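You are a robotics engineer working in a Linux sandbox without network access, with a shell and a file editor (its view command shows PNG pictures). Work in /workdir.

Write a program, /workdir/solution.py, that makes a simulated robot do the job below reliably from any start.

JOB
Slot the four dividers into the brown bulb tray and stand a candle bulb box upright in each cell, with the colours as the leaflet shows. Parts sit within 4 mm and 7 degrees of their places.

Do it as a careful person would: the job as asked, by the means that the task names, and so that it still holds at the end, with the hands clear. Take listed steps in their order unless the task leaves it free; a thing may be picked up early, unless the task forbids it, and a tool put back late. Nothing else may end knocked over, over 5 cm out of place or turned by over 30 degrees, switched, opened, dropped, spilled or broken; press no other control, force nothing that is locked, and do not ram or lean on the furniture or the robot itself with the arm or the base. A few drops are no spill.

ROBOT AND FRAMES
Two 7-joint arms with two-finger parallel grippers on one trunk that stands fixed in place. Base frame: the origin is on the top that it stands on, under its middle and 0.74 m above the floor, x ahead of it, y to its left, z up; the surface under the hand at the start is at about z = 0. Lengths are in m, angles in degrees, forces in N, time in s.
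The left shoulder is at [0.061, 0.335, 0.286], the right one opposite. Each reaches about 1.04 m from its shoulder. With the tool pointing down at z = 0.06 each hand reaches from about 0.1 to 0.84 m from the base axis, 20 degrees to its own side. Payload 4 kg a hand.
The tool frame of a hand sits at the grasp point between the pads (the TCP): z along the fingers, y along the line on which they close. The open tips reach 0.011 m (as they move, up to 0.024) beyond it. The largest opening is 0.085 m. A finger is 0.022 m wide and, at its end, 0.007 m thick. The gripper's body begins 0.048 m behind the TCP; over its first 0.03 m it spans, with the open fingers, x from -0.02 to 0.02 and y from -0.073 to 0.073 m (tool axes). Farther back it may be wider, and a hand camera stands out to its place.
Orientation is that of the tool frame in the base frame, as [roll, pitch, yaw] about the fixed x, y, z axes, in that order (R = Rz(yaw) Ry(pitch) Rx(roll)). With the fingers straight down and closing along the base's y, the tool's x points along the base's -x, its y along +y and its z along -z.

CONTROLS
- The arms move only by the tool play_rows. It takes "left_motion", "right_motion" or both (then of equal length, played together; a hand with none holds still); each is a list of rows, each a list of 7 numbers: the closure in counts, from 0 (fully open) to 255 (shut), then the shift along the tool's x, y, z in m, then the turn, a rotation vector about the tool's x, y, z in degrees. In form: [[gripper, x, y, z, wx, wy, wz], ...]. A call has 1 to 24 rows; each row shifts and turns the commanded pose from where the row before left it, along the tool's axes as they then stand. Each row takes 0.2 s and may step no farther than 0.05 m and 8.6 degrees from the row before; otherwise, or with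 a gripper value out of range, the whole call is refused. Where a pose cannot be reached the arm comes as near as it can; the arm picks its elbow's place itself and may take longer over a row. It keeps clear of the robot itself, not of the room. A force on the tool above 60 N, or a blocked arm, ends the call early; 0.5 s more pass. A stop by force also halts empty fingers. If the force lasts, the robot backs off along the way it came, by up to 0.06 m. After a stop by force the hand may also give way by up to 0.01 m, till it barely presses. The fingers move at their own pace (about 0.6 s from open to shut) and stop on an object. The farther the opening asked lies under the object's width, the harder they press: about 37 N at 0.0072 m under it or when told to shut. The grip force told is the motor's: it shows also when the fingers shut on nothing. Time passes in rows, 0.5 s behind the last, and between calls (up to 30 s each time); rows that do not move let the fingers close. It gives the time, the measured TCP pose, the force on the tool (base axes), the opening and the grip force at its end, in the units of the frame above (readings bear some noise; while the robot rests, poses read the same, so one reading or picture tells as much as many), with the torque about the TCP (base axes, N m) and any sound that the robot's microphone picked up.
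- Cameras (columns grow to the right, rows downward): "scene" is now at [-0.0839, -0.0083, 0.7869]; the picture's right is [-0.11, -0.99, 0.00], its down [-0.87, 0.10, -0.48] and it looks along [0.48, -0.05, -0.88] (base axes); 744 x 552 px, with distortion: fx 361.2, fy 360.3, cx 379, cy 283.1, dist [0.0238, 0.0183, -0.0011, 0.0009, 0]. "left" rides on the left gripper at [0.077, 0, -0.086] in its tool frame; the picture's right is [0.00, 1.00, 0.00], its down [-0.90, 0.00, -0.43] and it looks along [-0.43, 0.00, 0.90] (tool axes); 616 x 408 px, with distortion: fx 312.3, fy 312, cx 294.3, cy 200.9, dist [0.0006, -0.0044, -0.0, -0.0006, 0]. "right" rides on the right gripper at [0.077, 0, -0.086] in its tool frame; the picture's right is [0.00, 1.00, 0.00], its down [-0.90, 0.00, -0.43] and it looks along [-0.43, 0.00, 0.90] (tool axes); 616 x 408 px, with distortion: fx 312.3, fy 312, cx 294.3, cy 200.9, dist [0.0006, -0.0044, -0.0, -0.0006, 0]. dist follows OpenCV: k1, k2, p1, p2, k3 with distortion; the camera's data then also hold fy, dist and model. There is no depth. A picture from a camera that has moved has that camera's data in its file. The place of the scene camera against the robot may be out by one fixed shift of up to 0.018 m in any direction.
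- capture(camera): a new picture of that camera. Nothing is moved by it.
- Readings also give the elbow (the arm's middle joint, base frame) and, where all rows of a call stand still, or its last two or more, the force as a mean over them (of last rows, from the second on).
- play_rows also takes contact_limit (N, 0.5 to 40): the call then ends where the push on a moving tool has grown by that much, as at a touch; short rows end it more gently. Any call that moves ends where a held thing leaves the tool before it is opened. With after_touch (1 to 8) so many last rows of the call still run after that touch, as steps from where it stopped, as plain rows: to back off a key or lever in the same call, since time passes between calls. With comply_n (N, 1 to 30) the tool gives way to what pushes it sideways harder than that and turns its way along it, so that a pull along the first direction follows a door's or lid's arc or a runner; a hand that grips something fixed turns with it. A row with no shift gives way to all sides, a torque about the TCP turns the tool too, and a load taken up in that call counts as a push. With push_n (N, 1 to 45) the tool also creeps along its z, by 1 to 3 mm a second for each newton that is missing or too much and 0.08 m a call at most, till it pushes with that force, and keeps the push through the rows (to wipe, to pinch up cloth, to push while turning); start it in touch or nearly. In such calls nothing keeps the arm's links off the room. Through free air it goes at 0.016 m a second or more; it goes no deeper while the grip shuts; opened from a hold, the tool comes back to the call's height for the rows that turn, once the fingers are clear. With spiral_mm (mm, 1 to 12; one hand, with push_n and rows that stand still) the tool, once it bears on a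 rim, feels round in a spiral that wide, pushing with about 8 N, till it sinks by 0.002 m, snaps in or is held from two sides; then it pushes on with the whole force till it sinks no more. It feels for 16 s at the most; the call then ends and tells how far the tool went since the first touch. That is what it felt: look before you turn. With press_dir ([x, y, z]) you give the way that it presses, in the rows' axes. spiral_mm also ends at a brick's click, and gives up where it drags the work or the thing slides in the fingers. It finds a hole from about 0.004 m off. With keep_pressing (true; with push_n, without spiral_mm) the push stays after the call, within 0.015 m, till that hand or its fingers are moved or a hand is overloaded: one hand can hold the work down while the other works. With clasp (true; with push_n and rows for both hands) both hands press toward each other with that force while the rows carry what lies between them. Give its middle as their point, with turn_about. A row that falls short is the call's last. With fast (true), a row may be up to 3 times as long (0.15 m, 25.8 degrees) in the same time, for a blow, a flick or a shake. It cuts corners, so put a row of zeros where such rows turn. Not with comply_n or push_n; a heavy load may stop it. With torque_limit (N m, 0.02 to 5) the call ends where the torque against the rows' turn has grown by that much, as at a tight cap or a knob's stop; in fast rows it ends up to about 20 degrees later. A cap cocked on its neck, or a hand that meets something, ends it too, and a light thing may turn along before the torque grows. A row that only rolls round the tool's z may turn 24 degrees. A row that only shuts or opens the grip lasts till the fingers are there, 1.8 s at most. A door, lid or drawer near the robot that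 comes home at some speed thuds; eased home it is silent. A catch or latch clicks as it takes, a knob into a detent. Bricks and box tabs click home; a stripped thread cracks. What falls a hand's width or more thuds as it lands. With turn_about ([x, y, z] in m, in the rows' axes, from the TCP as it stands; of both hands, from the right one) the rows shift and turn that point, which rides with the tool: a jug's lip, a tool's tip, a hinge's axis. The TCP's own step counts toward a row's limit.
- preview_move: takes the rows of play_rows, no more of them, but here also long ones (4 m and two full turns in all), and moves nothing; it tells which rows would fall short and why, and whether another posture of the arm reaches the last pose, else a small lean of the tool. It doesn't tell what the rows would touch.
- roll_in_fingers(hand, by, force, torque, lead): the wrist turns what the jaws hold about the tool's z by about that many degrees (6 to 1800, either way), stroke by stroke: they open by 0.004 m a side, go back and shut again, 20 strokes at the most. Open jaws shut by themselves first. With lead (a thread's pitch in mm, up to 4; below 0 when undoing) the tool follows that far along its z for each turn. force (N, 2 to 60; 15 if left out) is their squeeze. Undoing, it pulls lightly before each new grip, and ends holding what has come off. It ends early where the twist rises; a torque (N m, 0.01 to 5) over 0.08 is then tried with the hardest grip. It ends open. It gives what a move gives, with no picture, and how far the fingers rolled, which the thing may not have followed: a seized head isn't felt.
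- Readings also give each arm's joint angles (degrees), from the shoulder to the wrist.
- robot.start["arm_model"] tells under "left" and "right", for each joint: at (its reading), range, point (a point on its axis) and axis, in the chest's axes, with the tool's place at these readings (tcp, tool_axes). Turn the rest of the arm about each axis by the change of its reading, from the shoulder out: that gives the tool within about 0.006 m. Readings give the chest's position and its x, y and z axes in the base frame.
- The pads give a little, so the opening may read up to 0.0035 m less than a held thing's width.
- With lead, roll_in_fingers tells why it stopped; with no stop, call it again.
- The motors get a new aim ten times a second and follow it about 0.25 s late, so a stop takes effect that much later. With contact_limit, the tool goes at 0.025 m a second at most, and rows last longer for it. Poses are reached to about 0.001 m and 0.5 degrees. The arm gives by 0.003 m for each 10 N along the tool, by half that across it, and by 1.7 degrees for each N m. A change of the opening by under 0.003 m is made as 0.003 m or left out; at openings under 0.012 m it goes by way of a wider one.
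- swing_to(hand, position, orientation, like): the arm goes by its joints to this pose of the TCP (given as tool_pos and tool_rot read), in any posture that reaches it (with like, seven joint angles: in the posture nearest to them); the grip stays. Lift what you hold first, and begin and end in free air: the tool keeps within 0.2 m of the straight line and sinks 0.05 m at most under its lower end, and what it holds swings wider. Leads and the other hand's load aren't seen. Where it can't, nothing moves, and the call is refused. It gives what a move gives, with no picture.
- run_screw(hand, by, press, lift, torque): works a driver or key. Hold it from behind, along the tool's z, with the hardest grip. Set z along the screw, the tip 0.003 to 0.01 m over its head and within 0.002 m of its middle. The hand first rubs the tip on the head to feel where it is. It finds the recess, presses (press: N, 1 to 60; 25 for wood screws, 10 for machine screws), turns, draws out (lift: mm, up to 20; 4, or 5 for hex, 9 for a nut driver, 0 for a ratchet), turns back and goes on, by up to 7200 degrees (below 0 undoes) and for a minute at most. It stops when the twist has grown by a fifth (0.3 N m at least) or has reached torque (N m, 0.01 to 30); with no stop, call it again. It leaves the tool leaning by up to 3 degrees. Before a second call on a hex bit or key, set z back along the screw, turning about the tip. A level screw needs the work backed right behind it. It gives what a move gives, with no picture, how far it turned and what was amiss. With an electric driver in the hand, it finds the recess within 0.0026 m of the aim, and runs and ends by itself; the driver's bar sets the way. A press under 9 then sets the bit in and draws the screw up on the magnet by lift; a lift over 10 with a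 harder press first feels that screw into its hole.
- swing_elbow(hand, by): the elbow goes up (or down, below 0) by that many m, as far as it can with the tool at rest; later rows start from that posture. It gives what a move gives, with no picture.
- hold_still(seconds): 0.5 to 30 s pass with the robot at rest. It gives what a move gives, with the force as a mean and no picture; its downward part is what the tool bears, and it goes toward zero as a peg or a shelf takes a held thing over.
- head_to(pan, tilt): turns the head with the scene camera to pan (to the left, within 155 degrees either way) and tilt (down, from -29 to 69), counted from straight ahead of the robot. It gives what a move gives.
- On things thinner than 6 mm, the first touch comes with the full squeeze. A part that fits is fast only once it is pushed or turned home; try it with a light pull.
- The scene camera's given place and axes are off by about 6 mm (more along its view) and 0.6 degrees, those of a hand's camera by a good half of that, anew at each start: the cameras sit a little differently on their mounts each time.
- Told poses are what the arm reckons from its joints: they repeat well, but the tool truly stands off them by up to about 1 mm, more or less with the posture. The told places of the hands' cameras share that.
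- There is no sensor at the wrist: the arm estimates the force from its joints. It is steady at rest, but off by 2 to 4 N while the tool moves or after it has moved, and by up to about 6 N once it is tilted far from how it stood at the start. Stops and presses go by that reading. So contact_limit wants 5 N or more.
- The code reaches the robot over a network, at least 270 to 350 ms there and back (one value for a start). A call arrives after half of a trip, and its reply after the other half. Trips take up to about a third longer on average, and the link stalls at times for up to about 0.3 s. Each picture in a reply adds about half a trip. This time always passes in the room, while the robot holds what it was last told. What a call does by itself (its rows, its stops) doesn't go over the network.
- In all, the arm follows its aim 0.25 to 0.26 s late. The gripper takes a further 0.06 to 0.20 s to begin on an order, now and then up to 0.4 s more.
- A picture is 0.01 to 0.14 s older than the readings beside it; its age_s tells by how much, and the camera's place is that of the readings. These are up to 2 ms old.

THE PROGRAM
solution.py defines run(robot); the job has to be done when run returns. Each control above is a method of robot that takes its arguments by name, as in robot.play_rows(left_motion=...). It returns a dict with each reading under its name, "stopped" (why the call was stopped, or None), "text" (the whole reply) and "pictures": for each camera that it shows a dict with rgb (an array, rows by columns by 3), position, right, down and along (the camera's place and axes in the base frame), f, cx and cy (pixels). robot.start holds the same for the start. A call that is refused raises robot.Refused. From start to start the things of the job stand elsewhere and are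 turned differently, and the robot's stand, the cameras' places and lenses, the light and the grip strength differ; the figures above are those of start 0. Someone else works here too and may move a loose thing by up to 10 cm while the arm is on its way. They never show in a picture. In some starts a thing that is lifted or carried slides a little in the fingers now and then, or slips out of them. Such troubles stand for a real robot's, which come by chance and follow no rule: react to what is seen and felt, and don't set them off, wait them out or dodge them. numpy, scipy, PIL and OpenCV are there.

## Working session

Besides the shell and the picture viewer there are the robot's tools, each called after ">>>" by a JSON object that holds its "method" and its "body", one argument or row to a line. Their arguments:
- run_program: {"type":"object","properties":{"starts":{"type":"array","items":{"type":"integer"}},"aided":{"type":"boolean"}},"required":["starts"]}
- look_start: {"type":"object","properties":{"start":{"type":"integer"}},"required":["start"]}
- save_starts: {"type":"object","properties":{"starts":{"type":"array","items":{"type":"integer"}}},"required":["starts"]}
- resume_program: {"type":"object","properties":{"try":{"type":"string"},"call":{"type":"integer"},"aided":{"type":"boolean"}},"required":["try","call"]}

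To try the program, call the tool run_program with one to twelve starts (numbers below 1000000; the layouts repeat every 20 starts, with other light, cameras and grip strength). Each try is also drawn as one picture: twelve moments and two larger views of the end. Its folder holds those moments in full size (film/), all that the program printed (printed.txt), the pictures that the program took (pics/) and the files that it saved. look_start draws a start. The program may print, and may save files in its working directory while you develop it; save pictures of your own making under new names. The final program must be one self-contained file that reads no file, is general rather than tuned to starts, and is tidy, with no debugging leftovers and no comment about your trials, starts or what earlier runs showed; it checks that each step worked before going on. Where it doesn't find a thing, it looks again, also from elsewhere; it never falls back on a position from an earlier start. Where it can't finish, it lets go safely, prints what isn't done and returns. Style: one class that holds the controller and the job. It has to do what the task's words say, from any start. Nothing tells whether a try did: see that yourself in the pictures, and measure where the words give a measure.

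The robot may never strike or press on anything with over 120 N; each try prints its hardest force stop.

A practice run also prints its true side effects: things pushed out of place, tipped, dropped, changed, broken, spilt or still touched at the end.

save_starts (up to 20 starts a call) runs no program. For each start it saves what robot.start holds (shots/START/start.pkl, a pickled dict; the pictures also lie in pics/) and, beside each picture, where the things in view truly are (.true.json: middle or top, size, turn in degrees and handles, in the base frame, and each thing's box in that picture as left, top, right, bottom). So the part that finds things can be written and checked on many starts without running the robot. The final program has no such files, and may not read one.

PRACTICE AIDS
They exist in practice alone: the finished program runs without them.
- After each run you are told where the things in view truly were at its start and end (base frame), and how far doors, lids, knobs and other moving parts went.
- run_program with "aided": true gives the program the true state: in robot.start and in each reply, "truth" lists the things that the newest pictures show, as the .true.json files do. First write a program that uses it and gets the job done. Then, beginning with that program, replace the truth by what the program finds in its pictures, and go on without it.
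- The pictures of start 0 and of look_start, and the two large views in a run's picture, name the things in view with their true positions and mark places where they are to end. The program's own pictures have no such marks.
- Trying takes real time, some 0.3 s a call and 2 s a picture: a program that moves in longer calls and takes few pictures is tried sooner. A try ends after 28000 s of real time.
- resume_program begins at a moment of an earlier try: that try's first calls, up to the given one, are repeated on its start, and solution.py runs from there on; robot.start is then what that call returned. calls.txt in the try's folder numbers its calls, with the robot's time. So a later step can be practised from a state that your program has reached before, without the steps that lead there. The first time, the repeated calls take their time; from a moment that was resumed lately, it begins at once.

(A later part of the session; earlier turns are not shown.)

>>> {"method": "run_program", "body": {
  "starts": [9,12,13,16,18,19,8,2],
  "aided": true
}}

```text
start 9: the program ran to its end; ended at 688 s after 313 calls; force stops 0; side effects: divider short1 is still touched; picture: runs/011_start9/film.png
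truly, at the start (base frame, m): long divider middle [0.263, 0.192, 0.039], turned -68.0 degrees; short divider middle [0.152, 0.147, 0.039], turned -68.0 degrees; short divider middle [0.189, 0.162, 0.039], turned -68.0 degrees; short divider middle [0.226, 0.177, 0.039], turned -68.0 degrees; green candle bulb box middle [0.164, -0.247, 0.05], turned -35.0 degrees; blue candle bulb box middle [-0.07, -0.163, 0.05], turned 37.0 degrees; blue candle bulb box middle [0.24, -0.434, 0.05], turned 87.0 degrees; orange candle bulb box middle [0.372, -0.468, 0.05], turned 137.0 degrees; orange candle bulb box middle [0.301, -0.271, 0.05], turned -169.0 degrees; blue candle bulb box middle [0.353, -0.194, 0.05], turned -65.0 degrees; blue candle bulb box middle [0.317, -0.356, 0.05], turned -115.0 degrees; green candle bulb box middle [0.082, -0.076, 0.05], turned -156.0 degrees; bulb tray leaflet middle [0.514, -0.055, 0.133], turned -90.0 degrees; brown bulb tray middle [0.24, -0.055, 0.04], turned -90.0 degrees; divider rack middle [0.208, 0.169, 0.013], turned -68.0 degrees
truly, at the end (base frame, m): long divider middle [0.24, -0.054, 0.049], turned -90.0 degrees; short divider middle [0.24, -0.054, 0.049], turned -1.0 degrees; short divider middle [0.188, 0.17, 0.059], turned -68.0 degrees; short divider middle [0.225, 0.188, 0.039], turned -68.0 degrees; green candle bulb box middle [0.164, -0.247, 0.05], turned -35.0 degrees; blue candle bulb box middle [-0.07, -0.163, 0.05], turned 37.0 degrees; blue candle bulb box middle [0.24, -0.434, 0.05], turned 87.0 degrees; orange candle bulb box middle [0.372, -0.468, 0.05], turned 137.0 degrees; orange candle bulb box middle [0.301, -0.271, 0.05], turned -169.0 degrees; blue candle bulb box middle [0.353, -0.194, 0.05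], turned -65.0 degrees; blue candle bulb box middle [0.317, -0.356, 0.05], turned -115.0 degrees; green candle bulb box middle [0.082, -0.076, 0.05], turned -156.0 degrees; divider rack middle [0.208, 0.17, 0.013], turned -68.0 degrees; brown bulb tray middle [0.241, -0.054, 0.047], turned -90.0 degrees; blue tape roll middle [0.162, 0.435, 0.024], turned -90.0 degrees; black thumb nut middle [0.257, 0.431, 0.008], turned -90.0 degrees
Trying again: no short divider can be taken
Trying again: the left divider does not go in
Trying again: the left divider does not go in
Trying again: the left divider does not go in
Trying again: the short part slipped out of the fingers
Stopped: the left divider does not go in. Not done: left divider, right divider, box 1 of the back row, box 2 of the back row, box
cpu 23 pictures 60 clock 687.9

start 12: the program ran to its end; ended at 747 s after 334 calls; force stops 0; side effects: none; picture: runs/011_start12/film.png
truly, at the start (base frame, m): long divider middle [0.288, 0.235, 0.039], turned -127.0 degrees; short divider middle [0.191, 0.307, 0.039], turned -127.0 degrees; short divider middle [0.223, 0.283, 0.039], turned -127.0 degrees; short divider middle [0.255, 0.259, 0.039], turned -127.0 degrees; green candle bulb box middle [-0.03, -0.27, 0.05], turned -173.0 degrees; blue candle bulb box middle [0.236, -0.221, 0.05], turned 10.0 degrees; blue candle bulb box middle [0.252, -0.14, 0.05], turned -144.0 degrees; orange candle bulb box middle [0.359, -0.07, 0.05], turned -160.0 degrees; orange candle bulb box middle [0.154, -0.222, 0.05], turned 115.0 degrees; blue candle bulb box middle [0.354, -0.23, 0.05], turned 38.0 degrees; blue candle bulb box middle [0.179, -0.128, 0.05], turned 27.0 degrees; green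 candle bulb box middle [0.224, -0.348, 0.05], turned -61.0 degrees; bulb tray leaflet middle [0.511, 0.082, 0.133], turned -92.0 degrees; brown bulb tray middle [0.24, 0.045, 0.04], turned -90.0 degrees; grip shell middle [0.365, 0.524, 0.009], turned 0.0 degrees; divider rack middle [0.239, 0.271, 0.013], turned -127.0 degrees
truly, at the end (base frame, m): long divider middle [0.24, 0.045, 0.042], turned -90.0 degrees; short divider middle [0.239, 0.001, 0.042], turned -180.0 degrees; short divider middle [0.24, 0.089, 0.042], turned -178.0 degrees; short divider middle [0.239, 0.045, 0.042], turned -180.0 degrees; green candle bulb box middle [0.219, -0.021, 0.063], turned -180.0 degrees; blue candle bulb box middle [0.218, 0.023, 0.063], turned -2.0 degrees; blue candle bulb box middle [0.26, 0.068, 0.063], turned -90.0 degrees; orange candle bulb box middle [0.26, -0.021, 0.063], turned -180.0 degrees; orange candle bulb box middle [0.218, 0.111, 0.063], turned -180.0 degrees; blue candle bulb box middle [0.26, 0.023, 0.063], turned 90.0 degrees; blue candle bulb box middle [0.218, 0.066, 0.063], turned 90.0 degrees; green candle bulb box middle [0.26, 0.111, 0.063], turned 0.0 degrees; divider rack middle [0.239, 0.271, 0.013], turned -127.0 degrees; grip shell middle [0.365, 0.524, 0.009], turned 0.0 degrees; black thumb nut middle [0.257, 0.531, 0.008], turned -90.0 degrees; black thumb nut middle [0.257, 0.598, 0.008], turned -90.0 degrees
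Done: the dividers and the boxes are in the tray.
cpu 36 pictures 79 clock 746.5

start 13: the program ran to its end; ended at 179 s after 71 calls; force stops 0; side effects: none; picture: runs/011_start13/film.png
truly, at the start (base frame, m): long divider middle [0.286, 0.082, 0.039], turned -81.0 degrees; short divider middle [0.168, 0.063, 0.039], turned -81.0 degrees; short divider middle [0.208, 0.069, 0.039], turned -81.0 degrees; short divider middle [0.247, 0.076, 0.039], turned -81.0 degrees; green candle bulb box middle [0.266, -0.591, 0.05], turned 61.0 degrees; blue candle bulb box middle [0.316, -0.399, 0.05], turned -175.0 degrees; orange candle bulb box middle [0.165, -0.39, 0.05], turned -81.0 degrees; orange candle bulb box middle [0.327, -0.51, 0.05], turned -114.0 degrees; blue candle bulb box middle [0.427, -0.392, 0.05], turned 45.0 degrees; blue candle bulb box middle [0.166, -0.3, 0.05], turned -70.0 degrees; green candle bulb box middle [0.235, -0.211, 0.05], turned -106.0 degrees; bulb tray leaflet middle [0.602, -0.21, 0.133], turned -91.0 degrees; brown bulb tray middle [0.34, -0.205, 0.04], turned -90.0 degrees; grip shell middle [0.465, 0.274, 0.009], turned 0.0 degrees; divider rack middle [0.227, 0.072, 0.013], turned -81.0 degrees
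truly, at the end (base frame, m): long divider middle [0.339, -0.206, 0.042], turned -90.0 degrees; short divider middle [0.168, 0.063, 0.039], turned -81.0 degrees; short divider middle [0.208, 0.069, 0.039], turned -81.0 degrees; short divider middle [0.247, 0.076, 0.039], turned -81.0 degrees; green candle bulb box middle [0.266, -0.591, 0.05], turned 61.0 degrees; blue candle bulb box middle [0.106, -0.457, 0.05], turned -96.0 degrees; blue candle bulb box middle [0.316, -0.399, 0.05], turned -175.0 degrees; orange candle bulb box middle [0.165, -0.39, 0.05], turned -81.0 degrees; orange candle bulb box middle [0.327, -0.51, 0.05], turned -114.0 degrees; blue candle bulb box middle [0.427, -0.392, 0.05], turned 45.0 degrees; blue candle bulb box middle [0.166, -0.3, 0.05], turned -70.0 degrees; green candle bulb box middle [0.235, -0.211, 0.05], turned -106.0 degrees; brown bulb tray middle [0.34, -0.206, 0.04], turned -90.0 degrees; black thumb nut middle [0.357, 0.348, 0.008], turned -90.0 degrees; brake nut middle [0.355, 0.415, 0.008], turned -90.0 degrees; blue tape roll middle [0.262, 0.285, 0.024], turned -90.0 degrees
Stopped: the left hand gets no view of [ 0.34 -0.21  0.07]. Not done: middle divider, left divider, right divider, box 1 of the ba
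cpu 11 pictures 22 clock 179.0

start 16: the program ran to its end; ended at 641 s after 286 calls; force stops 0; side effects: none; picture: runs/011_start16/film.png
truly, at the start (base frame, m): long divider middle [0.349, 0.294, 0.039], turned -62.0 degrees; short divider middle [0.243, 0.237, 0.039], turned -62.0 degrees; short divider middle [0.278, 0.256, 0.039], turned -62.0 degrees; short divider middle [0.314, 0.275, 0.039], turned -62.0 degrees; green candle bulb box middle [0.337, -0.183, 0.05], turned 93.0 degrees; blue candle bulb box middle [0.249, 0.143, 0.05], turned -32.0 degrees; blue candle bulb box middle [0.207, 0.001, 0.05], turned -118.0 degrees; orange candle bulb box middle [0.353, -0.296, 0.05], turned -11.0 degrees; orange candle bulb box middle [0.461, -0.283, 0.05], turned 105.0 degrees; blue candle bulb box middle [0.471, -0.411, 0.05], turned -120.0 degrees; blue candle bulb box middle [0.242, -0.402, 0.05], turned 7.0 degrees; green candle bulb box middle [0.133, -0.227, 0.05], turned -101.0 degrees; bulb tray leaflet middle [0.562, 0.01, 0.133], turned -86.0 degrees; divider rack middle [0.296, 0.266, 0.013], turned -62.0 degrees; grip shell middle [0.465, 0.474, 0.009], turned 0.0 degrees; brown bulb tray middle [0.34, -0.005, 0.04], turned -90.0 degrees
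truly, at the end (base frame, m): long divider middle [0.34, -0.005, 0.042], turned -90.0 degrees; short divider middle [0.339, -0.049, 0.042], turned 0.0 degrees; short divider middle [0.339, 0.038, 0.042], turned 179.0 degrees; short divider middle [0.339, -0.005, 0.042], turned -180.0 degrees; green candle bulb box middle [0.36, 0.06, 0.063], turned 90.0 degrees; blue candle bulb box middle [0.36, -0.028, 0.063], turned -90.0 degrees; blue candle bulb box middle [0.361, 0.016, 0.063], turned 180.0 degrees; orange candle bulb box middle [0.318, 0.061, 0.063], turned 0.0 degrees; orange candle bulb box middle [0.36, -0.071, 0.063], turned -180.0 degrees; blue candle bulb box middle [0.318, 0.016, 0.063], turned -90.0 degrees; blue candle bulb box middle [0.319, -0.028, 0.063], turned 0.0 degrees; green candle bulb box middle [0.318, -0.071, 0.063], turned -180.0 degrees; blue tape roll middle [0.262, 0.485, 0.024], turned -90.0 degrees; black thumb nut middle [0.357, 0.481, 0.008], turned -90.0 degrees; divider rack middle [0.297, 0.266, 0.013], turned -62.0 degrees; grip shell middle [0.465, 0.474, 0.009], turned 0.0 degrees
Done: the dividers and the boxes are in the tray.
cpu 29 pictures 72 clock 641.0

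start 18: the program ran to its end; ended at 676 s after 307 calls; force stops 0; side effects: none; picture: runs/011_start18/film.png
truly, at the start (base frame, m): long divider middle [0.353, 0.243, 0.039], turned -118.0 degrees; short divider middle [0.247, 0.299, 0.039], turned -118.0 degrees; short divider middle [0.283, 0.28, 0.039], turned -118.0 degrees; short divider middle [0.318, 0.261, 0.039], turned -118.0 degrees; green candle bulb box middle [0.582, -0.18, 0.05], turned 92.0 degrees; blue candle bulb box middle [0.174, -0.309, 0.05], turned -68.0 degrees; blue candle bulb box middle [0.396, -0.231, 0.05], turned -92.0 degrees; orange candle bulb box middle [0.397, -0.329, 0.05], turned 11.0 degrees; orange candle bulb box middle [0.175, -0.43, 0.05], turned -3.0 degrees; blue candle bulb box middle [0.3, -0.161, 0.05], turned 53.0 degrees; blue candle bulb box middle [0.181, -0.03, 0.05], turned 165.0 degrees; green candle bulb box middle [0.385, -0.456, 0.05], turned 177.0 degrees; bulb tray leaflet middle [0.556, 0.088, 0.133], turned -94.0 degrees; brown bulb tray middle [0.34, -0.005, 0.04], turned -90.0 degrees; divider rack middle [0.3, 0.271, 0.013], turned -118.0 degrees; grip shell middle [0.465, 0.474, 0.009], turned 0.0 degrees
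truly, at the end (base frame, m): long divider middle [0.339, -0.004, 0.042], turned -90.0 degrees; short divider middle [0.339, -0.049, 0.042], turned 180.0 degrees; short divider middle [0.339, 0.039, 0.042], turned 179.0 degrees; short divider middle [0.339, -0.005, 0.042], turned 179.0 degrees; green candle bulb box middle [0.318, -0.07, 0.063], turned 91.0 degrees; blue candle bulb box middle [0.318, -0.026, 0.063], turned -1.0 degrees; blue candle bulb box middle [0.36, -0.026, 0.063], turned 0.0 degrees; orange candle bulb box middle [0.359, -0.071, 0.063], turned 90.0 degrees; orange candle bulb box middle [0.317, 0.061, 0.063], turned 0.0 degrees; blue candle bulb box middle [0.317, 0.018, 0.063], turned 0.0 degrees; blue candle bulb box middle [0.36, 0.017, 0.063], turned 180.0 degrees; green candle bulb box middle [0.36, 0.061, 0.063], turned -90.0 degrees; blue tape roll middle [0.262, 0.485, 0.024], turned -90.0 degrees; divider rack middle [0.3, 0.271, 0.013], turned -118.0 degrees; black thumb nut middle [0.357, 0.481, 0.008], turned -90.0 degrees; grip shell middle [0.465, 0.474, 0.009], turned 0.0 degrees
Done: the dividers and the boxes are in the tray.
cpu 32 pictures 75 clock 676.0

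start 19: the program ran to its end; ended at 647 s after 289 calls; force stops 0; side effects: none; picture: runs/011_start19/film.png
truly, at the start (base frame, m): long divider middle [0.296, 0.215, 0.039], turned -83.0 degrees; short divider middle [0.177, 0.2, 0.039], turned -83.0 degrees; short divider middle [0.216, 0.205, 0.039], turned -83.0 degrees; short divider middle [0.256, 0.21, 0.039], turned -83.0 degrees; green candle bulb box middle [0.555, -0.364, 0.05], turned 93.0 degrees; blue candle bulb box middle [0.063, -0.184, 0.05], turned 159.0 degrees; blue candle bulb box middle [0.231, 0.071, 0.05], turned 32.0 degrees; orange candle bulb box middle [0.369, -0.214, 0.05], turned 176.0 degrees; orange candle bulb box middle [0.479, -0.301, 0.05], turned -141.0 degrees; blue candle bulb box middle [0.455, -0.081, 0.05], turned 161.0 degrees; blue candle bulb box middle [0.217, -0.097, 0.05], turned -73.0 degrees; green candle bulb box middle [0.226, -0.214, 0.05], turned 10.0 degrees; bulb tray leaflet middle [0.607, 0.012, 0.133], turned -90.0 degrees; brown bulb tray middle [0.34, -0.005, 0.04], turned -90.0 degrees; grip shell middle [0.465, 0.474, 0.009], turned 0.0 degrees; black thumb nut middle [0.357, 0.481, 0.008], turned -90.0 degrees
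truly, at the end (base frame, m): long divider middle [0.34, -0.004, 0.042], turned -90.0 degrees; short divider middle [0.339, -0.048, 0.042], turned 180.0 degrees; short divider middle [0.339, 0.04, 0.042], turned -180.0 degrees; short divider middle [0.34, -0.004, 0.042], turned 180.0 degrees; green candle bulb box middle [0.361, 0.061, 0.063], turned 90.0 degrees; blue candle bulb box middle [0.318, -0.026, 0.063], turned 179.0 degrees; blue candle bulb box middle [0.317, 0.018, 0.063], turned 0.0 degrees; orange candle bulb box middle [0.361, -0.071, 0.063], turned 180.0 degrees; orange candle bulb box middle [0.318, 0.061, 0.063], turned -91.0 degrees; blue candle bulb box middle [0.361, -0.027, 0.063], turned 90.0 degrees; blue candle bulb box middle [0.36, 0.017, 0.063], turned -91.0 degrees; green candle bulb box middle [0.318, -0.071, 0.063], turned 1.0 degrees; blue tape roll middle [0.262, 0.485, 0.024], turned -90.0 degrees; black thumb nut middle [0.357, 0.481, 0.008], turned -90.0 degrees; grip shell middle [0.465, 0.474, 0.009], turned 0.0 degrees; black thumb nut middle [0.357, 0.548, 0.008], turned -90.0 degrees
Done: the dividers and the boxes are in the tray.
cpu 29 pictures 72 clock 646.5

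start 8: the program ran to its end; ended at 670 s after 297 calls; force stops 0; side effects: none; picture: runs/011_start8/film.png
truly, at the start (base frame, m): long divider middle [0.335, 0.364, 0.039], turned -102.0 degrees; short divider middle [0.218, 0.389, 0.039], turned -102.0 degrees; short divider middle [0.257, 0.381, 0.039], turned -102.0 degrees; short divider middle [0.296, 0.373, 0.039], turned -102.0 degrees; green candle bulb box middle [0.111, -0.18, 0.05], turned -17.0 degrees; blue candle bulb box middle [0.335, -0.07, 0.05], turned -124.0 degrees; blue candle bulb box middle [0.196, 0.214, 0.05], turned -75.0 degrees; orange candle bulb box middle [0.471, -0.109, 0.05], turned -114.0 degrees; orange candle bulb box middle [0.184, -0.324, 0.05], turned -157.0 degrees; blue candle bulb box middle [0.07, -0.07, 0.05], turned 85.0 degrees; blue candle bulb box middle [0.462, 0.043, 0.05], turned 134.0 degrees; green candle bulb box middle [0.203, -0.125, 0.05], turned 56.0 degrees; brown bulb tray middle [0.34, 0.095, 0.04], turned -90.0 degrees; bulb tray leaflet middle [0.611, 0.09, 0.133], turned -90.0 degrees; side plate middle [0.447, 0.691, 0.014], turned -90.0 degrees; black thumb nut middle [0.357, 0.648, 0.008], turned -90.0 degrees
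truly, at the end (base frame, m): long divider middle [0.339, 0.096, 0.042], turned -90.0 degrees; short divider middle [0.339, 0.052, 0.042], turned 180.0 degrees; short divider middle [0.339, 0.14, 0.042], turned 180.0 degrees; short divider middle [0.339, 0.095, 0.042], turned 180.0 degrees; green candle bulb box middle [0.318, 0.03, 0.063], turned 90.0 degrees; blue candle bulb box middle [0.361, 0.116, 0.063], turned -90.0 degrees; blue candle bulb box middle [0.318, 0.116, 0.063], turned -90.0 degrees; orange candle bulb box middle [0.36, 0.03, 0.063], turned -90.0 degrees; orange candle bulb box middle [0.319, 0.162, 0.063], turned 180.0 degrees; blue candle bulb box middle [0.318, 0.074, 0.063], turned -1.0 degrees; blue candle bulb box middle [0.36, 0.073, 0.063], turned 90.0 degrees; green candle bulb box middle [0.36, 0.162, 0.063], turned 90.0 degrees; divider rack middle [0.277, 0.377, 0.013], turned -102.0 degrees; blue tape roll middle [0.262, 0.585, 0.024], turned -90.0 degrees; black thumb nut middle [0.357, 0.581, 0.008], turned -90.0 degrees; grip shell middle [0.465, 0.574, 0.009], turned 0.0 degrees
Done: the dividers and the boxes are in the tray.
cpu 30 pictures 72 clock 669.9

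start 2: the program ran to its end; ended at 766 s after 339 calls; force stops 0; side effects: none; picture: runs/011_start2/film.png
truly, at the start (base frame, m): long divider middle [0.313, 0.149, 0.039], turned -75.0 degrees; short divider middle [0.197, 0.118, 0.039], turned -75.0 degrees; short divider middle [0.236, 0.128, 0.039], turned -75.0 degrees; short divider middle [0.274, 0.138, 0.039], turned -75.0 degrees; green candle bulb box middle [0.315, -0.373, 0.05], turned -21.0 degrees; blue candle bulb box middle [0.086, -0.216, 0.05], turned -22.0 degrees; blue candle bulb box middle [0.277, -0.273, 0.05], turned 77.0 degrees; orange candle bulb box middle [0.503, -0.342, 0.05], turned 168.0 degrees; orange candle bulb box middle [0.142, -0.41, 0.05], turned -165.0 degrees; blue candle bulb box middle [0.343, -0.307, 0.05], turned 167.0 degrees; blue candle bulb box middle [0.441, -0.55, 0.05], turned -14.0 degrees; green candle bulb box middle [0.154, -0.161, 0.05], turned -109.0 degrees; bulb tray leaflet middle [0.511, -0.028, 0.133], turned -95.0 degrees; brown bulb tray middle [0.29, -0.105, 0.04], turned -90.0 degrees; divider rack middle [0.255, 0.133, 0.013], turned -75.0 degrees
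truly, at the end (base frame, m): long divider middle [0.289, -0.105, 0.042], turned -90.0 degrees; short divider middle [0.289, -0.061, 0.042], turned -1.0 degrees; short divider middle [0.289, -0.148, 0.042], turned 0.0 degrees; short divider middle [0.289, -0.104, 0.042], turned 180.0 degrees; green candle bulb box middle [0.31, -0.04, 0.063], turned 0.0 degrees; blue candle bulb box middle [0.268, -0.127, 0.063], turned 0.0 degrees; blue candle bulb box middle [0.268, -0.083, 0.063], turned 180.0 degrees; orange candle bulb box middle [0.31, -0.17, 0.063], turned -180.0 degrees; orange candle bulb box middle [0.268, -0.039, 0.063], turned -90.0 degrees; blue candle bulb box middle [0.31, -0.083, 0.063], turned -90.0 degrees; blue candle bulb box middle [0.31, -0.126, 0.063], turned 90.0 degrees; green candle bulb box middle [0.268, -0.171, 0.063], turned -180.0 degrees; black thumb nut middle [0.307, 0.381, 0.008], turned -90.0 degrees; blue tape roll middle [0.212, 0.385, 0.024], turned -90.0 degrees; black thumb nut middle [0.307, 0.448, 0.008], turned -90.0 degrees; grip shell middle [0.415, 0.374, 0.009], turned 0.0 degrees
Trying again: no short divider can be taken
Done: the dividers and the boxes are in the tray.
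cpu 35 pictures 83 clock 766.1
```

```bash
cd /workdir && wc -l src/*.py && cat src/00_head.py src/02_vision.py src/03_shapes.py
```

```text
  121 src/00_head.py
  253 src/02_vision.py
  150 src/03_shapes.py
   21 src/10_init.py
  226 src/20_arm.py
   83 src/30_move.py
  103 src/40_see.py
  151 src/45_find.py
  101 src/50_handle.py
   80 src/55_dividers.py
  143 src/60_boxes.py
   84 src/70_job.py
 1516 total
"""Slot four dividers into the bulb tray and stand a candle bulb box in each cell.

Lengths are in metres and angles in radians unless a name or a call says degrees.
A pose is a 4 x 4 matrix in the base frame.
"""
import contextlib
import itertools
from collections import Counter
from types import SimpleNamespace as Record

import cv2
import numpy as np
from scipy import ndimage, optimize
from scipy.sparse import csgraph
from scipy.spatial.transform import Rotation

HANDS = ("left", "right")
UP = np.array([0.0, 0.0, 1.0])

# The parts. The tray's frame lies on the bench under its middle, y along its length.
BOX = np.array([0.038, 0.038, 0.100])
CARD = 0.003
DIVIDER_HEIGHT = 0.058
DIVIDER_LENGTH = {"long": 0.191, "short": 0.082}
TRAY = np.array([0.091, 0.179, 0.071])
TRAY_FLOOR = 0.013
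BOARD = np.array([0.1595, 0.2495, 0.009])
PITCH = np.array([0.044, 0.044])
RACK = np.array([0.100, 0.160, 0.026])
RACK_FLOOR = 0.010
RACK_SLOTS = (-0.06, -0.02, 0.02, 0.06)
SHEET = np.array([0.420, 0.297])
PANEL_MIDDLE = np.array([0.0, -0.126, 0.064])
PANEL_PITCH = 0.031
COLOURS = ("blue", "green", "orange")
WALL_BESIDE_TRAY = 0.595

# Cells are (row, column): the back row is 0, and columns count from the right.
CELLS = list(itertools.product(range(2), range(4)))
FILLING_ORDER = [(0, 0), (0, 1), (0, 2), (0, 3), (1, 0), (1, 2), (1, 1), (1, 3)]
SLOTS = {"long divider": ("long", 0), "middle divider": ("short", 0),
         "left divider": ("short", 1), "right divider": ("short", -1)}

# The robot.
FULL_OPENING = 0.085
WRIST_TO_TCP = 0.3095
UPPER_ARM, FOREARM = 0.4208, 0.3143
ALL_ROUND = np.radians(np.arange(0, 360, 45))

# Raised where a step did not work out; the job then looks again and retries.
Trouble = RuntimeError


def pose(position=(0, 0, 0), turn=(0, 0, 0)):
    """A pose from a position and a rotation vector or matrix."""
    result = np.eye(4)
    result[:3, 3] = position
    result[:3, :3] = turn if np.ndim(turn) == 2 else Rotation.from_rotvec(turn).as_matrix()
    return result


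def upright(x, y, z, yaw):
    return pose((x, y, z), (0, 0, yaw))


def inverse(frame):
    return pose(-frame[:3, :3].T @ frame[:3, 3], frame[:3, :3].T)


def apply(frame, points):
    return np.asarray(points) @ frame[:3, :3].T + frame[:3, 3]


def shifted(frame, shift):
    return pose(frame[:3, 3] + shift, frame[:3, :3])


def apart(a, b):
    """The distance between two poses as seen from above."""
    return np.linalg.norm(a[:2, 3] - b[:2, 3])


def heading(frame):
    return np.arctan2(frame[1, 0], frame[0, 0])


def turn_of(frame):
    return Rotation.from_matrix(frame[:3, :3]).as_rotvec()


def tool_down(position, facing, lean=0.0):
    """Fingers down, the camera looking towards `facing`, the tips leaning that way by `lean`."""
    return pose(position, (0, 0, facing)) @ pose(turn=(0, np.pi - lean, 0))


def tip_reach(opening):
    """How far the finger tips stand beyond the TCP."""
    return 0.0255 - 0.0135 * (opening / FULL_OPENING) ** 2.7


def spin(axis, angles):
    """Rotation matrices about one unit axis, one for each angle."""
    k = np.cross(np.eye(3), axis)
    angles = np.asarray(angles)[..., None, None]
    return np.eye(3) + np.sin(angles) * k + (1 - np.cos(angles)) * (k @ k)


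def unit(vectors):
    return vectors / np.linalg.norm(vectors, axis=-1, keepdims=True)


def wrapped(angle, period=2 * np.pi):
    return (angle + period / 2) % period - period / 2


def roll_pitch_roll(turns):
    """The angles about z, y and z again that make up each rotation matrix."""
    return np.c_[np.arctan2(turns[:, 1, 2], turns[:, 0, 2]), np.arccos(np.clip(turns[:, 2, 2], -1, 1)),
                 np.arctan2(turns[:, 2, 1], -turns[:, 2, 0])]


# ---------------------------------------------------------------------- pictures

def undistorted(picture):
    """The picture as a pinhole camera would take it, and that camera's matrix."""
    lens = np.array([[picture["f"], 0, picture["cx"]],
                     [0, picture.get("fy", picture["f"]), picture["cy"]], [0, 0, 1.0]])
    distortion = np.array(picture.get("dist", np.zeros(5)), float)
    return cv2.undistort(np.ascontiguousarray(picture["rgb"]), lens, distortion).astype(np.float32), lens


def bench_grey(image):
    """The colour cast and the brightness of the grey that fills most of a picture."""
    pixels = cv2.resize(image, None, fx=0.125, fy=0.125, interpolation=cv2.INTER_AREA).reshape(-1, 3) + 1
    pixels = pixels[pixels.mean(1) >= np.percentile(pixels.mean(1), 45)]
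    tint = np.log(pixels / pixels.mean(1, keepdims=True))
    cast = np.zeros(3)
    for width in (0.12, 0.08, 0.05, 0.04, 0.04):
        weight = np.exp(-np.sum((tint - cast) ** 2, 1) / (2 * width ** 2)) + 1e-9
        cast = weight @ tint / weight.sum()
    return np.exp(cast), weight @ pixels.mean(1) / weight.sum()


def colour_maps(image):
    """How much each pixel of a balanced picture looks like each material, from 0 to 1."""
    logs = np.log(cv2.GaussianBlur(image, (0, 0), 0.8) + 0.04)
    red, yellow = logs[..., 0] - logs[..., 1], logs[..., 1] - logs[..., 2]

    def above(value, softness=0.08):
        return np.clip(0.5 + value / softness, 0, 1)

    lit = above(logs.max(2) + 1.7, 0.3)
    maps = {"blue": above(-0.16 - yellow, 0.12) * above(0.05 - red),
            "green": above(-0.13 - red, 0.14) * above(yellow - 0.04),
            "orange": (above(red - np.minimum(0.19 + 0.36 * yellow, 0.46)) * above(yellow - 0.25)
                       * above(0.8 - red))}
    maps["brown"] = above(yellow - 0.15) * above(red - 0.05) * above(0.6 - red) * (1 - maps["orange"])
    maps["paper"] = above(logs[..., 1] - 0.05, 0.3) * above(red + yellow - 0.05) * above(0.2 - yellow)
    return {name: share * lit for name, share in maps.items()}


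def project(view, points):
    """The pixels of points; those behind the camera land far outside the picture."""
    seen = apply(inverse(view.pose), points) @ view.lens.T
    return np.where(seen[..., 2:] > 0.01, seen[..., :2] / np.maximum(seen[..., 2:], 0.01), -1e4)


def on_level(view, pixels, height):
    """Where the rays through pixels meet a level plane."""
    pixels = np.asarray(pixels, float)
    rays = np.concatenate([pixels, np.ones_like(pixels[..., :1])], -1) @ np.linalg.inv(view.lens).T
    rays = rays @ view.pose[:3, :3].T
    return view.pose[:3, 3] + rays * (height - view.pose[2, 3]) / np.minimum(rays[..., 2:], -1e-3)


def sample(image, pixels, outside=0.0):
    """The picture's values at an array of pixels."""
    flat = pixels.reshape(-1, pixels.shape[-2], 2).astype(np.float32)
    values = cv2.remap(image, flat, None, cv2.INTER_LINEAR, borderValue=(outside,) * 4)
    return values.reshape(pixels.shape[:-1] + image.shape[2:])


def in_sight(view, points, blocks=()):
    """Which points lie inside the picture with neither the robot nor a block before them."""
    pixels = project(view, points)
    depths = apply(inverse(view.pose), points)[..., 2]
    seen = sample(view.nearness, pixels.reshape(1, -1, 2), 1e3).reshape(depths.shape) * np.abs(depths) < 1
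    return seen & unblocked(view.pose, points, blocks)


def unblocked(camera, points, blocks):
    """Which points have no block between them and a camera."""
    seen = np.ones(np.shape(points)[:-1], bool)
    for frame, size in blocks:
        eye, local = apply(inverse(frame), camera[:3, 3]), apply(inverse(frame), points)
        half, ray = np.asarray(size) / 2 - 0.0003, local - eye + 1e-12
        enter = ((-half * np.sign(ray) - eye) / ray).max(-1)
        leave = ((half * np.sign(ray) - eye) / ray).min(-1)
        seen &= (enter > leave) | (enter > 1) | (leave < 0)
    return seen


# ---------------------------------------------------------------------- shapes

CORNERS = np.array(list(itertools.product((-0.5, 0.5), repeat=3)))
LATTICE = np.array(list(itertools.product(np.linspace(-0.5, 0.5, 8), repeat=3)))


def standing(size, foot=0.0, x=0.0, y=0.0):
    """A block (pose, size) with its underside at the given height."""
    return pose((x, y, foot + size[2] / 2)), np.asarray(size, float)


def placed(frame, blocks):
    return [(frame @ block, size) for block, size in blocks]


def blocks_of(things, but=()):
    return [(thing.pose, thing.size) for thing in things if not any(thing is other for other in but)]


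def line(start, end, width=0.0, piece=0.0153):
    """A straight edge, or a cut edge of card of some width, as rows of (start, end, width)."""
    count = max(round(np.linalg.norm(np.subtract(end, start)) / piece), 1)
    stops = np.linspace(start, end, count + 1)
    return np.c_[stops[:-1], stops[1:], np.full(count, width)]


def block_edges(block, top=0.015, rest=0.015):
    """A block's edges, cut into pieces of one length round its top and of another elsewhere."""
    corners = apply(block[0], CORNERS * block[1])
    pairs = [(i, i + bit) for i in range(8) for bit in (1, 2, 4) if not i & bit]
    return np.vstack([line(corners[i], corners[j], piece=top if i & 1 else rest) for i, j in pairs])


def silhouette(view, blocks, corner=(0, 0), shape=None):
    """The mask of blocks in the picture, or in a window of it."""
    mask = np.zeros(shape or view.image.shape[:2], np.uint8)
    for frame, size in blocks:
        pixels = project(view, apply(frame, CORNERS * size))
        if pixels.min() < -5e3:
            pixels = project(view, apply(frame, LATTICE * size))
            pixels = pixels[np.abs(pixels).max(1) < 5e3]
        if len(pixels) > 2:
            cv2.fillConvexPoly(mask, cv2.convexHull(np.int32((pixels - corner) * 8)), 1, shift=3)
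    return mask


def match_silhouette(view, evidence, blocks, frames, reach):
    """Slides a shape over the bench from each of the frames; gives the best (score, frame)."""
    best = (-1.0, frames[0])
    for frame in frames:
        shape = placed(frame, blocks)
        pixels = np.vstack([project(view, apply(block, CORNERS * size)) for block, size in shape])
        scale = view.lens[0, 0] / np.linalg.norm(frame[:3, 3] - view.pose[:3, 3])
        rim, slide = int(0.006 * scale) + 2, int(reach * scale) + 1
        corner = np.floor(pixels.min(0)) - rim
        width, height = np.int32(pixels.max(0) - corner) + rim + 2
        if max(width, height) > 900:
            continue
        inside = silhouette(view, shape, corner, (height, width))
        around = cv2.dilate(inside, np.ones((2 * rim + 1,) * 2, np.uint8)) - inside
        template = np.float32(inside / max(inside.sum(), 1) - 0.7 * around / max(around.sum(), 1))
        window = cv2.warpAffine(evidence, np.c_[np.eye(2), slide - corner],
                                (int(width) + 2 * slide, int(height) + 2 * slide))
        _, score, _, at = cv2.minMaxLoc(cv2.matchTemplate(window, template, cv2.TM_CCORR))
        if score > best[0]:
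            middle = (frame @ blocks[0][0])[:3, 3]
            moved = on_level(view, project(view, middle) + np.subtract(at, slide), middle[2])
            best = (score, shifted(frame, moved - middle))
    return best


# ---------------------------------------------------------------------- fitting edges

def edge_candidates(view, frame, lines, reach):
    """Looks across each line for edges, or for the flutes of a cut edge of card.

    Gives the lines' normals in the picture, and the offsets along them and the strengths
    of the likeliest candidates.
    """
    start, end = project(view, apply(frame, lines[:, :3])), project(view, apply(frame, lines[:, 3:6]))
    normals = unit((end - start)[:, ::-1] * [1, -1])
    offsets = np.arange(-reach - 6, reach + 6.1, 0.5)
    along = np.linspace(start, end, 16, endpoint=False).swapaxes(0, 1) + (end - start)[:, None] / 32
    patch = sample(view.image, along[:, :, None] + offsets[:, None] * normals[:, None, None])
    level = ndimage.gaussian_filter1d(patch.mean((1, 3)), 6, axis=1) + 0.25
    slope = ndimage.gaussian_filter1d(patch.mean(1), 1.3, axis=1, order=1) * 2
    tone = slope.mean(2, keepdims=True)
    response = np.linalg.norm(tone + 2.5 * (slope - tone), axis=2) / level / 0.08
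    cut = lines[:, 6] > 0
    if cut.any():
        middles = (lines[cut, :3] + lines[cut, 3:6]) / 2
        aside = unit(np.cross(UP, lines[cut, 3:6] - lines[cut, :3])) * lines[cut, 6:]
        span = project(view, apply(frame, middles + aside)) - project(view, apply(frame, middles))
        width = np.maximum(np.abs(np.sum(span * normals[cut], 1)), 2)[:, None, None]
        window = np.exp(-(np.subtract.outer(offsets, offsets) / (0.45 * width)) ** 2)
        ripple = ndimage.gaussian_filter1d(patch[cut].mean(3), 0.8, axis=1, order=1).std(1) / level[cut]
        ripple = (window @ ripple[..., None])[..., 0] / window.sum(2)
        response[cut] = np.maximum(ripple - np.percentile(ripple, 15, axis=1)[:, None], 0) / 0.01
    before, here, after = response[:, 11:-13], response[:, 12:-12], response[:, 13:-11]
    peaks = np.where((here > before) & (here >= after), here, 0)
    places = offsets[12:-12] + 0.25 * (after - before) / np.maximum(2 * here - before - after, 1e-9)
    best = np.argsort(-peaks, axis=1)[:, :int(reach / 4) + 2]
    peaks = np.take_along_axis(peaks, best, 1)
    places = np.where(peaks > 0, np.take_along_axis(places, best, 1), 0)
    return normals, places, peaks ** 2 / (peaks ** 2 + 0.5 * peaks + 0.5)


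def fit(views, shape, frame, freedom, hidden_by=()):
    """Moves a shape until its lines lie on the edges in the views.

    `freedom` holds the likely errors along and about the frame's axes. Gives the pose, the
    share of the visible lines that found an edge, their number, and what each was matched to.
    """
    freedom = np.asarray(freedom, float)
    moves = np.diag(freedom)[freedom > 0]
    middles = (shape.lines[:, :3] + shape.lines[:, 3:6]) / 2
    random = np.random.default_rng(0)
    change = np.zeros(len(moves))

    def moved(amounts):
        return frame @ pose(*np.split(amounts @ moves, 2))

    for stage in range(3):
        now, parts = moved(change), []
        for view in views:
            ends = apply(now, shape.lines[:, :6].reshape(-1, 2, 3))
            seen = in_sight(view, 0.9 * ends + 0.1 * ends[:, ::-1], [*placed(now, shape.blocks), *hidden_by])
            seen = seen.all(1) & (np.linalg.norm(np.diff(project(view, ends), axis=1)[:, 0], axis=1) > 2.5)
            pixels = project(view, apply(now, middles[seen]))
            slopes = np.stack([project(view, apply(moved(change + 0.01 * step), middles[seen])) - pixels
                               for step in np.eye(len(moves))], 1) / 0.01
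            if seen.any():
                parts.append(Record(view=view, index=np.flatnonzero(seen), pixels=pixels, slopes=slopes))
        if sum(len(part.index) for part in parts) < 3:
            return Record(pose=frame, support=0.0, count=0, parts=[])
        spread = np.percentile(np.concatenate([np.linalg.norm(p.slopes, axis=1).max(1) for p in parts]), 80)
        reach = int(np.clip(2.5 * spread * (1, 0.3, 0)[stage], 3, 32))
        for part in parts:
            part.normals, part.places, part.strengths = edge_candidates(
                part.view, now, shape.lines[part.index], reach)
        slopes = np.vstack([np.einsum("npk,nk->np", part.slopes, part.normals) for part in parts])
        places, strengths = (np.vstack([getattr(part, name) for part in parts])
                             for name in ("places", "strengths"))

        depths = np.concatenate([np.linalg.norm(apply(now, middles[part.index]) - part.view.pose[:3, 3], axis=1)
                                 for part in parts])
        play = 0.0004 * views[0].lens[0, 0] / depths[:, None]

        def votes(steps, tolerance):
            misses = places - (steps @ slopes.T)[..., None]
            return strengths * np.exp(-0.5 * misses ** 2 / (tolerance ** 2 + play ** 2))

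        steps = np.zeros((1, len(moves)))
        for scatter in ((1.2, 0.5, 0.2, 0.08), (0.3, 0.1), ())[stage]:
            noise = random.normal(size=(150 * len(moves), len(moves))) * scatter
            steps = np.vstack([steps, steps[random.integers(len(steps), size=len(noise))] + noise])
            score = votes(steps, max(0.3 * scatter * spread, 0.6)).max(2).sum(1)
            steps = steps[np.argsort(0.3 * np.sum((change + steps) ** 2, 1) - score)[:12]]
        step = steps[0]
        for tolerance in (1.1, 0.8, 0.6, 0.6, 0.6):
            weights = votes(step, tolerance)
            targets, weights = np.sum(weights * places, 1) / (weights.sum(1) + 1e-9), weights.max(1)
            normal = slopes.T * weights @ slopes + 0.3 * np.eye(len(moves))
            step = np.linalg.solve(normal, slopes.T @ (weights * targets) - 0.3 * change)
        change = change + step
    cuts = np.cumsum([len(part.index) for part in parts])[:-1]
    for part, target, weight in zip(parts, np.split(targets, cuts), np.split(weights, cuts)):
        part.points, part.weights = middles[part.index], weight
        part.pixels = part.pixels + target[:, None] * part.normals
    return Record(pose=moved(change), support=weights.mean(), count=len(weights), parts=parts)


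def tray_shape():
    """The flutes on the rim, which show a little off the middle of each wall."""
    x, y = (TRAY[:2] - CARD) / 2 - [0, 0.00045]
    rim = [line((side * x, -y, TRAY[2]), (side * x, y, TRAY[2]), CARD) for side in (-1, 1)]
    rim += [line((side * 0.006, end * y, TRAY[2]), (side * (x - CARD), end * y, TRAY[2]), CARD)
            for side in (-1, 1) for end in (-1, 1)]
    return Record(lines=np.vstack(rim) - [0.0006, 0.0005, 0, 0.0006, 0.0005, 0, 0],
                  blocks=[standing(TRAY), standing(BOARD)])


def board_shape():
    lines = block_edges(standing(BOARD))
    return Record(lines=lines[np.minimum(lines[:, 2], lines[:, 5]) > BOARD[2] / 2], blocks=tray_shape().blocks)


def leaflet_shape():
    """The outlines of the sheet and of its picture of the tray from above."""
    lines = []
    for middle, size, piece in (((0, 0, SHEET[1] / 2), SHEET, 0.03), (PANEL_MIDDLE, (0.128, 0.066), 0.015)):
        corners = apply(SHEET_POSE, middle + CORNERS[[0, 1, 3, 2, 0]] * (0, *size))
        lines += [line(start, end, piece=piece) for start, end in zip(corners, corners[1:])]
    return Record(lines=np.vstack(lines), blocks=[(SHEET_POSE @ pose((0.003, 0, SHEET[1] / 2)), (0.004, *SHEET))])


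def divider_shape(kind):
    """The flutes along the top and the outline of both faces; x runs along the divider."""
    size = np.array([DIVIDER_LENGTH[kind], CARD, DIVIDER_HEIGHT])
    x, y, z = size / 2
    if kind == "long":
        blocks = [(np.eye(4), size - [0.02, 0, 0]), standing((*size[:2], 0.023), z - 0.023)]
        half = [(x, z, x, z - 0.023), (x - 0.01, z - 0.023, x - 0.01, 0.006 - z)]
        half += [(slot, z - 0.006, slot, 0) for slot in (0.0018, PITCH[1] - 0.0018, PITCH[1] + 0.0018)]
    else:
        blocks = [(np.eye(4), size)]
        half = [(x, z, x, 0.006 - z), (0.0018, 0, 0.0018, 0.006 - z)]
    level = [(0.005, z, x, z), (0.005, -z, blocks[0][1][0] / 2 - 0.004, -z)]
    outline = [line((end * x0, side * y, z0), (end * x1, side * y, z1), piece=piece)
               for strokes, piece in ((half, 0.01), (level, 0.02)) for x0, z0, x1, z1 in strokes
               for end in (-1, 1) for side in (-1, 1)]
    top = line((-x, 0, z), (x, 0, z), CARD)
    return Record(lines=np.vstack([top, *outline]), blocks=blocks, size=size, top=Record(lines=top, blocks=[]))


def solid_shape(block, top, rest):
    return Record(lines=block_edges(block, top, rest), blocks=[block])


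SHEET_POSE = pose((0, 0, 0.005), (0, np.radians(30), 0))
PANEL = apply(SHEET_POSE, [PANEL_MIDDLE + PANEL_PITCH * np.array([0, column - 1.5, 0.5 - row])
                           for row, column in CELLS])
TRAY_SHAPE, BOARD_SHAPE, LEAFLET_SHAPE = tray_shape(), board_shape(), leaflet_shape()
MOUNTED_TRAY_SHAPE = Record(lines=np.vstack([TRAY_SHAPE.lines, BOARD_SHAPE.lines]), blocks=TRAY_SHAPE.blocks)
RACK_SHAPE, BOX_SHAPE = solid_shape(standing(RACK), 0.013, 0.025), solid_shape((np.eye(4), BOX), 0.0095, 0.02)
SQUEEZED_BOX_SHAPE = solid_shape((np.eye(4), BOX - [0, 0.0012, 0]), 0.0095, 0.02)
DIVIDER_SHAPES = {kind: divider_shape(kind) for kind in DIVIDER_LENGTH}
BENCH = np.stack(np.meshgrid(np.arange(-0.14, 0.62, 0.02), np.arange(-0.8, 0.36, 0.02), [0.0]), -1)[:, :, 0]
CAMERA_MOUNT = pose((0.077, 0, -0.086), Rotation.from_euler("xyz", (-25.5, 0, 90), degrees=True).as_matrix())


# ---------------------------------------------------------------------- finding things in one view

def likely_places(view, evidence, heights, blur, least):
    """Places on the bench above which the evidence is strong at all the heights, best first."""
    step = 0.005
    grid = np.stack(np.meshgrid(np.arange(-0.3, 0.8, step), np.arange(-0.85, 0.7, step), [0.0]), -1)[:, :, 0]
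    score = np.mean([sample(evidence, project(view, grid + height * UP)) for height in heights], 0)
    score = ndimage.gaussian_filter(score, blur / step)
    peaks = (score == ndimage.maximum_filter(score, int(2 * blur / step) + 3)) & (score > least)
    return grid[peaks][np.argsort(-score[peaks])][:16]


def find_leaflet(view):
    """The pose of the leaflet that shows eight coloured cells on white paper, or None."""
    ring = [(0, y, z) for y in np.linspace(-0.05, 0.05, 4) for z in (-0.042, 0.042)]
    ring += [(0, y, z) for y in (-0.072, 0.073) for z in (-0.02, 0.02)]
    places = np.array(list(itertools.product(np.arange(0.25, 0.8, 0.007), np.arange(-0.5, 0.5, 0.007), [0])))
    coloured = cv2.blur(sum(view.colours[colour] for colour in COLOURS), (3, 3))
    best = (0.3, None)
    for yaw in np.radians(np.arange(-40, 41, 8)):
        turned = upright(0, 0, 0, yaw)
        cells = sample(coloured, project(view, places[:, None] + apply(turned, PANEL)))
        paper = sample(view.colours["paper"],
                       project(view, places[:, None] + apply(turned @ SHEET_POSE, PANEL_MIDDLE + ring)))
        score = cells.mean(1) ** 2 * paper.mean(1)
        if score.max() > best[0]:
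            best = (score.max(), shifted(turned, places[score.argmax()]))
    if best[1] is None:
        return None
    found = fit([view], LEAFLET_SHAPE, best[1], (0.012, 0.008, 0, 0, 0, 0.07))
    return found.pose if found.support > 0.45 else None


def find_brown(view, shape, hidden=()):
    """The poses at which a brown thing's shape fits the picture, with their scores, best first."""
    evidence = view.colours["brown"] * (1 - silhouette(view, hidden))
    found = [match_silhouette(view, evidence, shape.blocks,
                              [upright(*place, yaw) for yaw in np.radians(np.arange(-90, 90, 7.5))], 0.05)
             for place in likely_places(view, evidence, [0.02], 0.03, 0.2)[:6]]
    return sorted(found, key=lambda entry: -entry[0])


def colour_cover(view, colour, frame, hidden_by):
    """The share of a box that is in plain sight, and the share of that which has its colour."""
    points = apply(frame, LATTICE * (BOX - 0.004))
    points[::3, 2] = points[:, 2].max()
    pixels = project(view, points)[None]
    own = sample(view.colours[colour], pixels)[0]
    others = sum(sample(view.colours[other], pixels)[0] for other in COLOURS if other != colour)
    seen = in_sight(view, points, hidden_by) * np.clip(1 - others, 0, 1)
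    return seen.mean(), own @ seen / (seen.sum() + 1e-6)


def fit_box(view, colour, place, hidden_by, lying=False):
    """The box of a colour that fits the picture best near a place on the bench."""
    if lying:
        frames = [upright(*place[:2], BOX[0] / 2, yaw) @ pose(turn=(np.pi / 2, 0, 0))
                  for yaw in np.radians(np.arange(0, 180, 11.25))]
    else:
        frames = [upright(*place[:2], BOX[2] / 2, yaw) for yaw in np.radians(np.arange(0, 90, 11.25))]
    others = sum(view.colours[other] for other in COLOURS if other != colour)
    covered = view.nearness * apply(inverse(view.pose), frames[0][:3, 3])[2] > 1
    evidence = np.maximum(view.colours[colour], 0.4 * np.maximum(others, covered))
    outlines = [BOX_SHAPE.blocks] + [[standing((*BOX[:2], 0.001), BOX[2] / 2)]] * (not lying)
    starts = [match_silhouette(view, evidence - 0.4, blocks, frames, 0.025)[1] for blocks in outlines]
    freedom = (0.003, 0, 0.003, 0, 0.1, 0) if lying else (0.003, 0.003, 0, 0, 0, 0.2)
    found = max((fit([view], BOX_SHAPE, start, freedom, hidden_by) for start in starts),
                key=lambda found: found.support * colour_cover(view, colour, found.pose, hidden_by)[1])
    seen, filled = colour_cover(view, colour, found.pose, hidden_by)
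    distance = np.linalg.norm(found.pose[:3, 3] - view.pose[:3, 3])
    return Record(kind=colour, pose=found.pose, size=BOX, support=found.support, seen=seen, filled=filled,
                  doubt=distance / (found.support * seen * filled + 1e-6) ** 2, age=0)


def find_boxes(view, hidden_by, explained, lying=False):
    """The bulb boxes that stand (or lie) on the bench, other than those that are explained."""
    boxes = []
    for colour in COLOURS:
        fresh = view.colours[colour] * (1 - silhouette(view, explained))
        places = likely_places(view, fresh, BOX[0 if lying else 2] * np.array([0.1, 0.4, 0.7, 0.9, 1, 1]), 0.009, 0.4)
        candidates = [fit_box(view, colour, place, hidden_by, lying) for place in places
                      if in_sight(view, place + [[0, 0, 0.03], [0, 0, 0.09]], hidden_by).any()]
        for box in sorted(candidates, key=lambda box: box.doubt):
            mask = silhouette(view, [(box.pose, BOX)]) > 0
            if (all(apart(box.pose, other.pose) > 0.036 for other in boxes) and box.seen > 0.55
                    and box.filled > 0.55 and box.support > 0.5 and fresh[mask].mean() > 0.25):
                boxes.append(box)
                fresh[mask] = 0
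    return boxes
```

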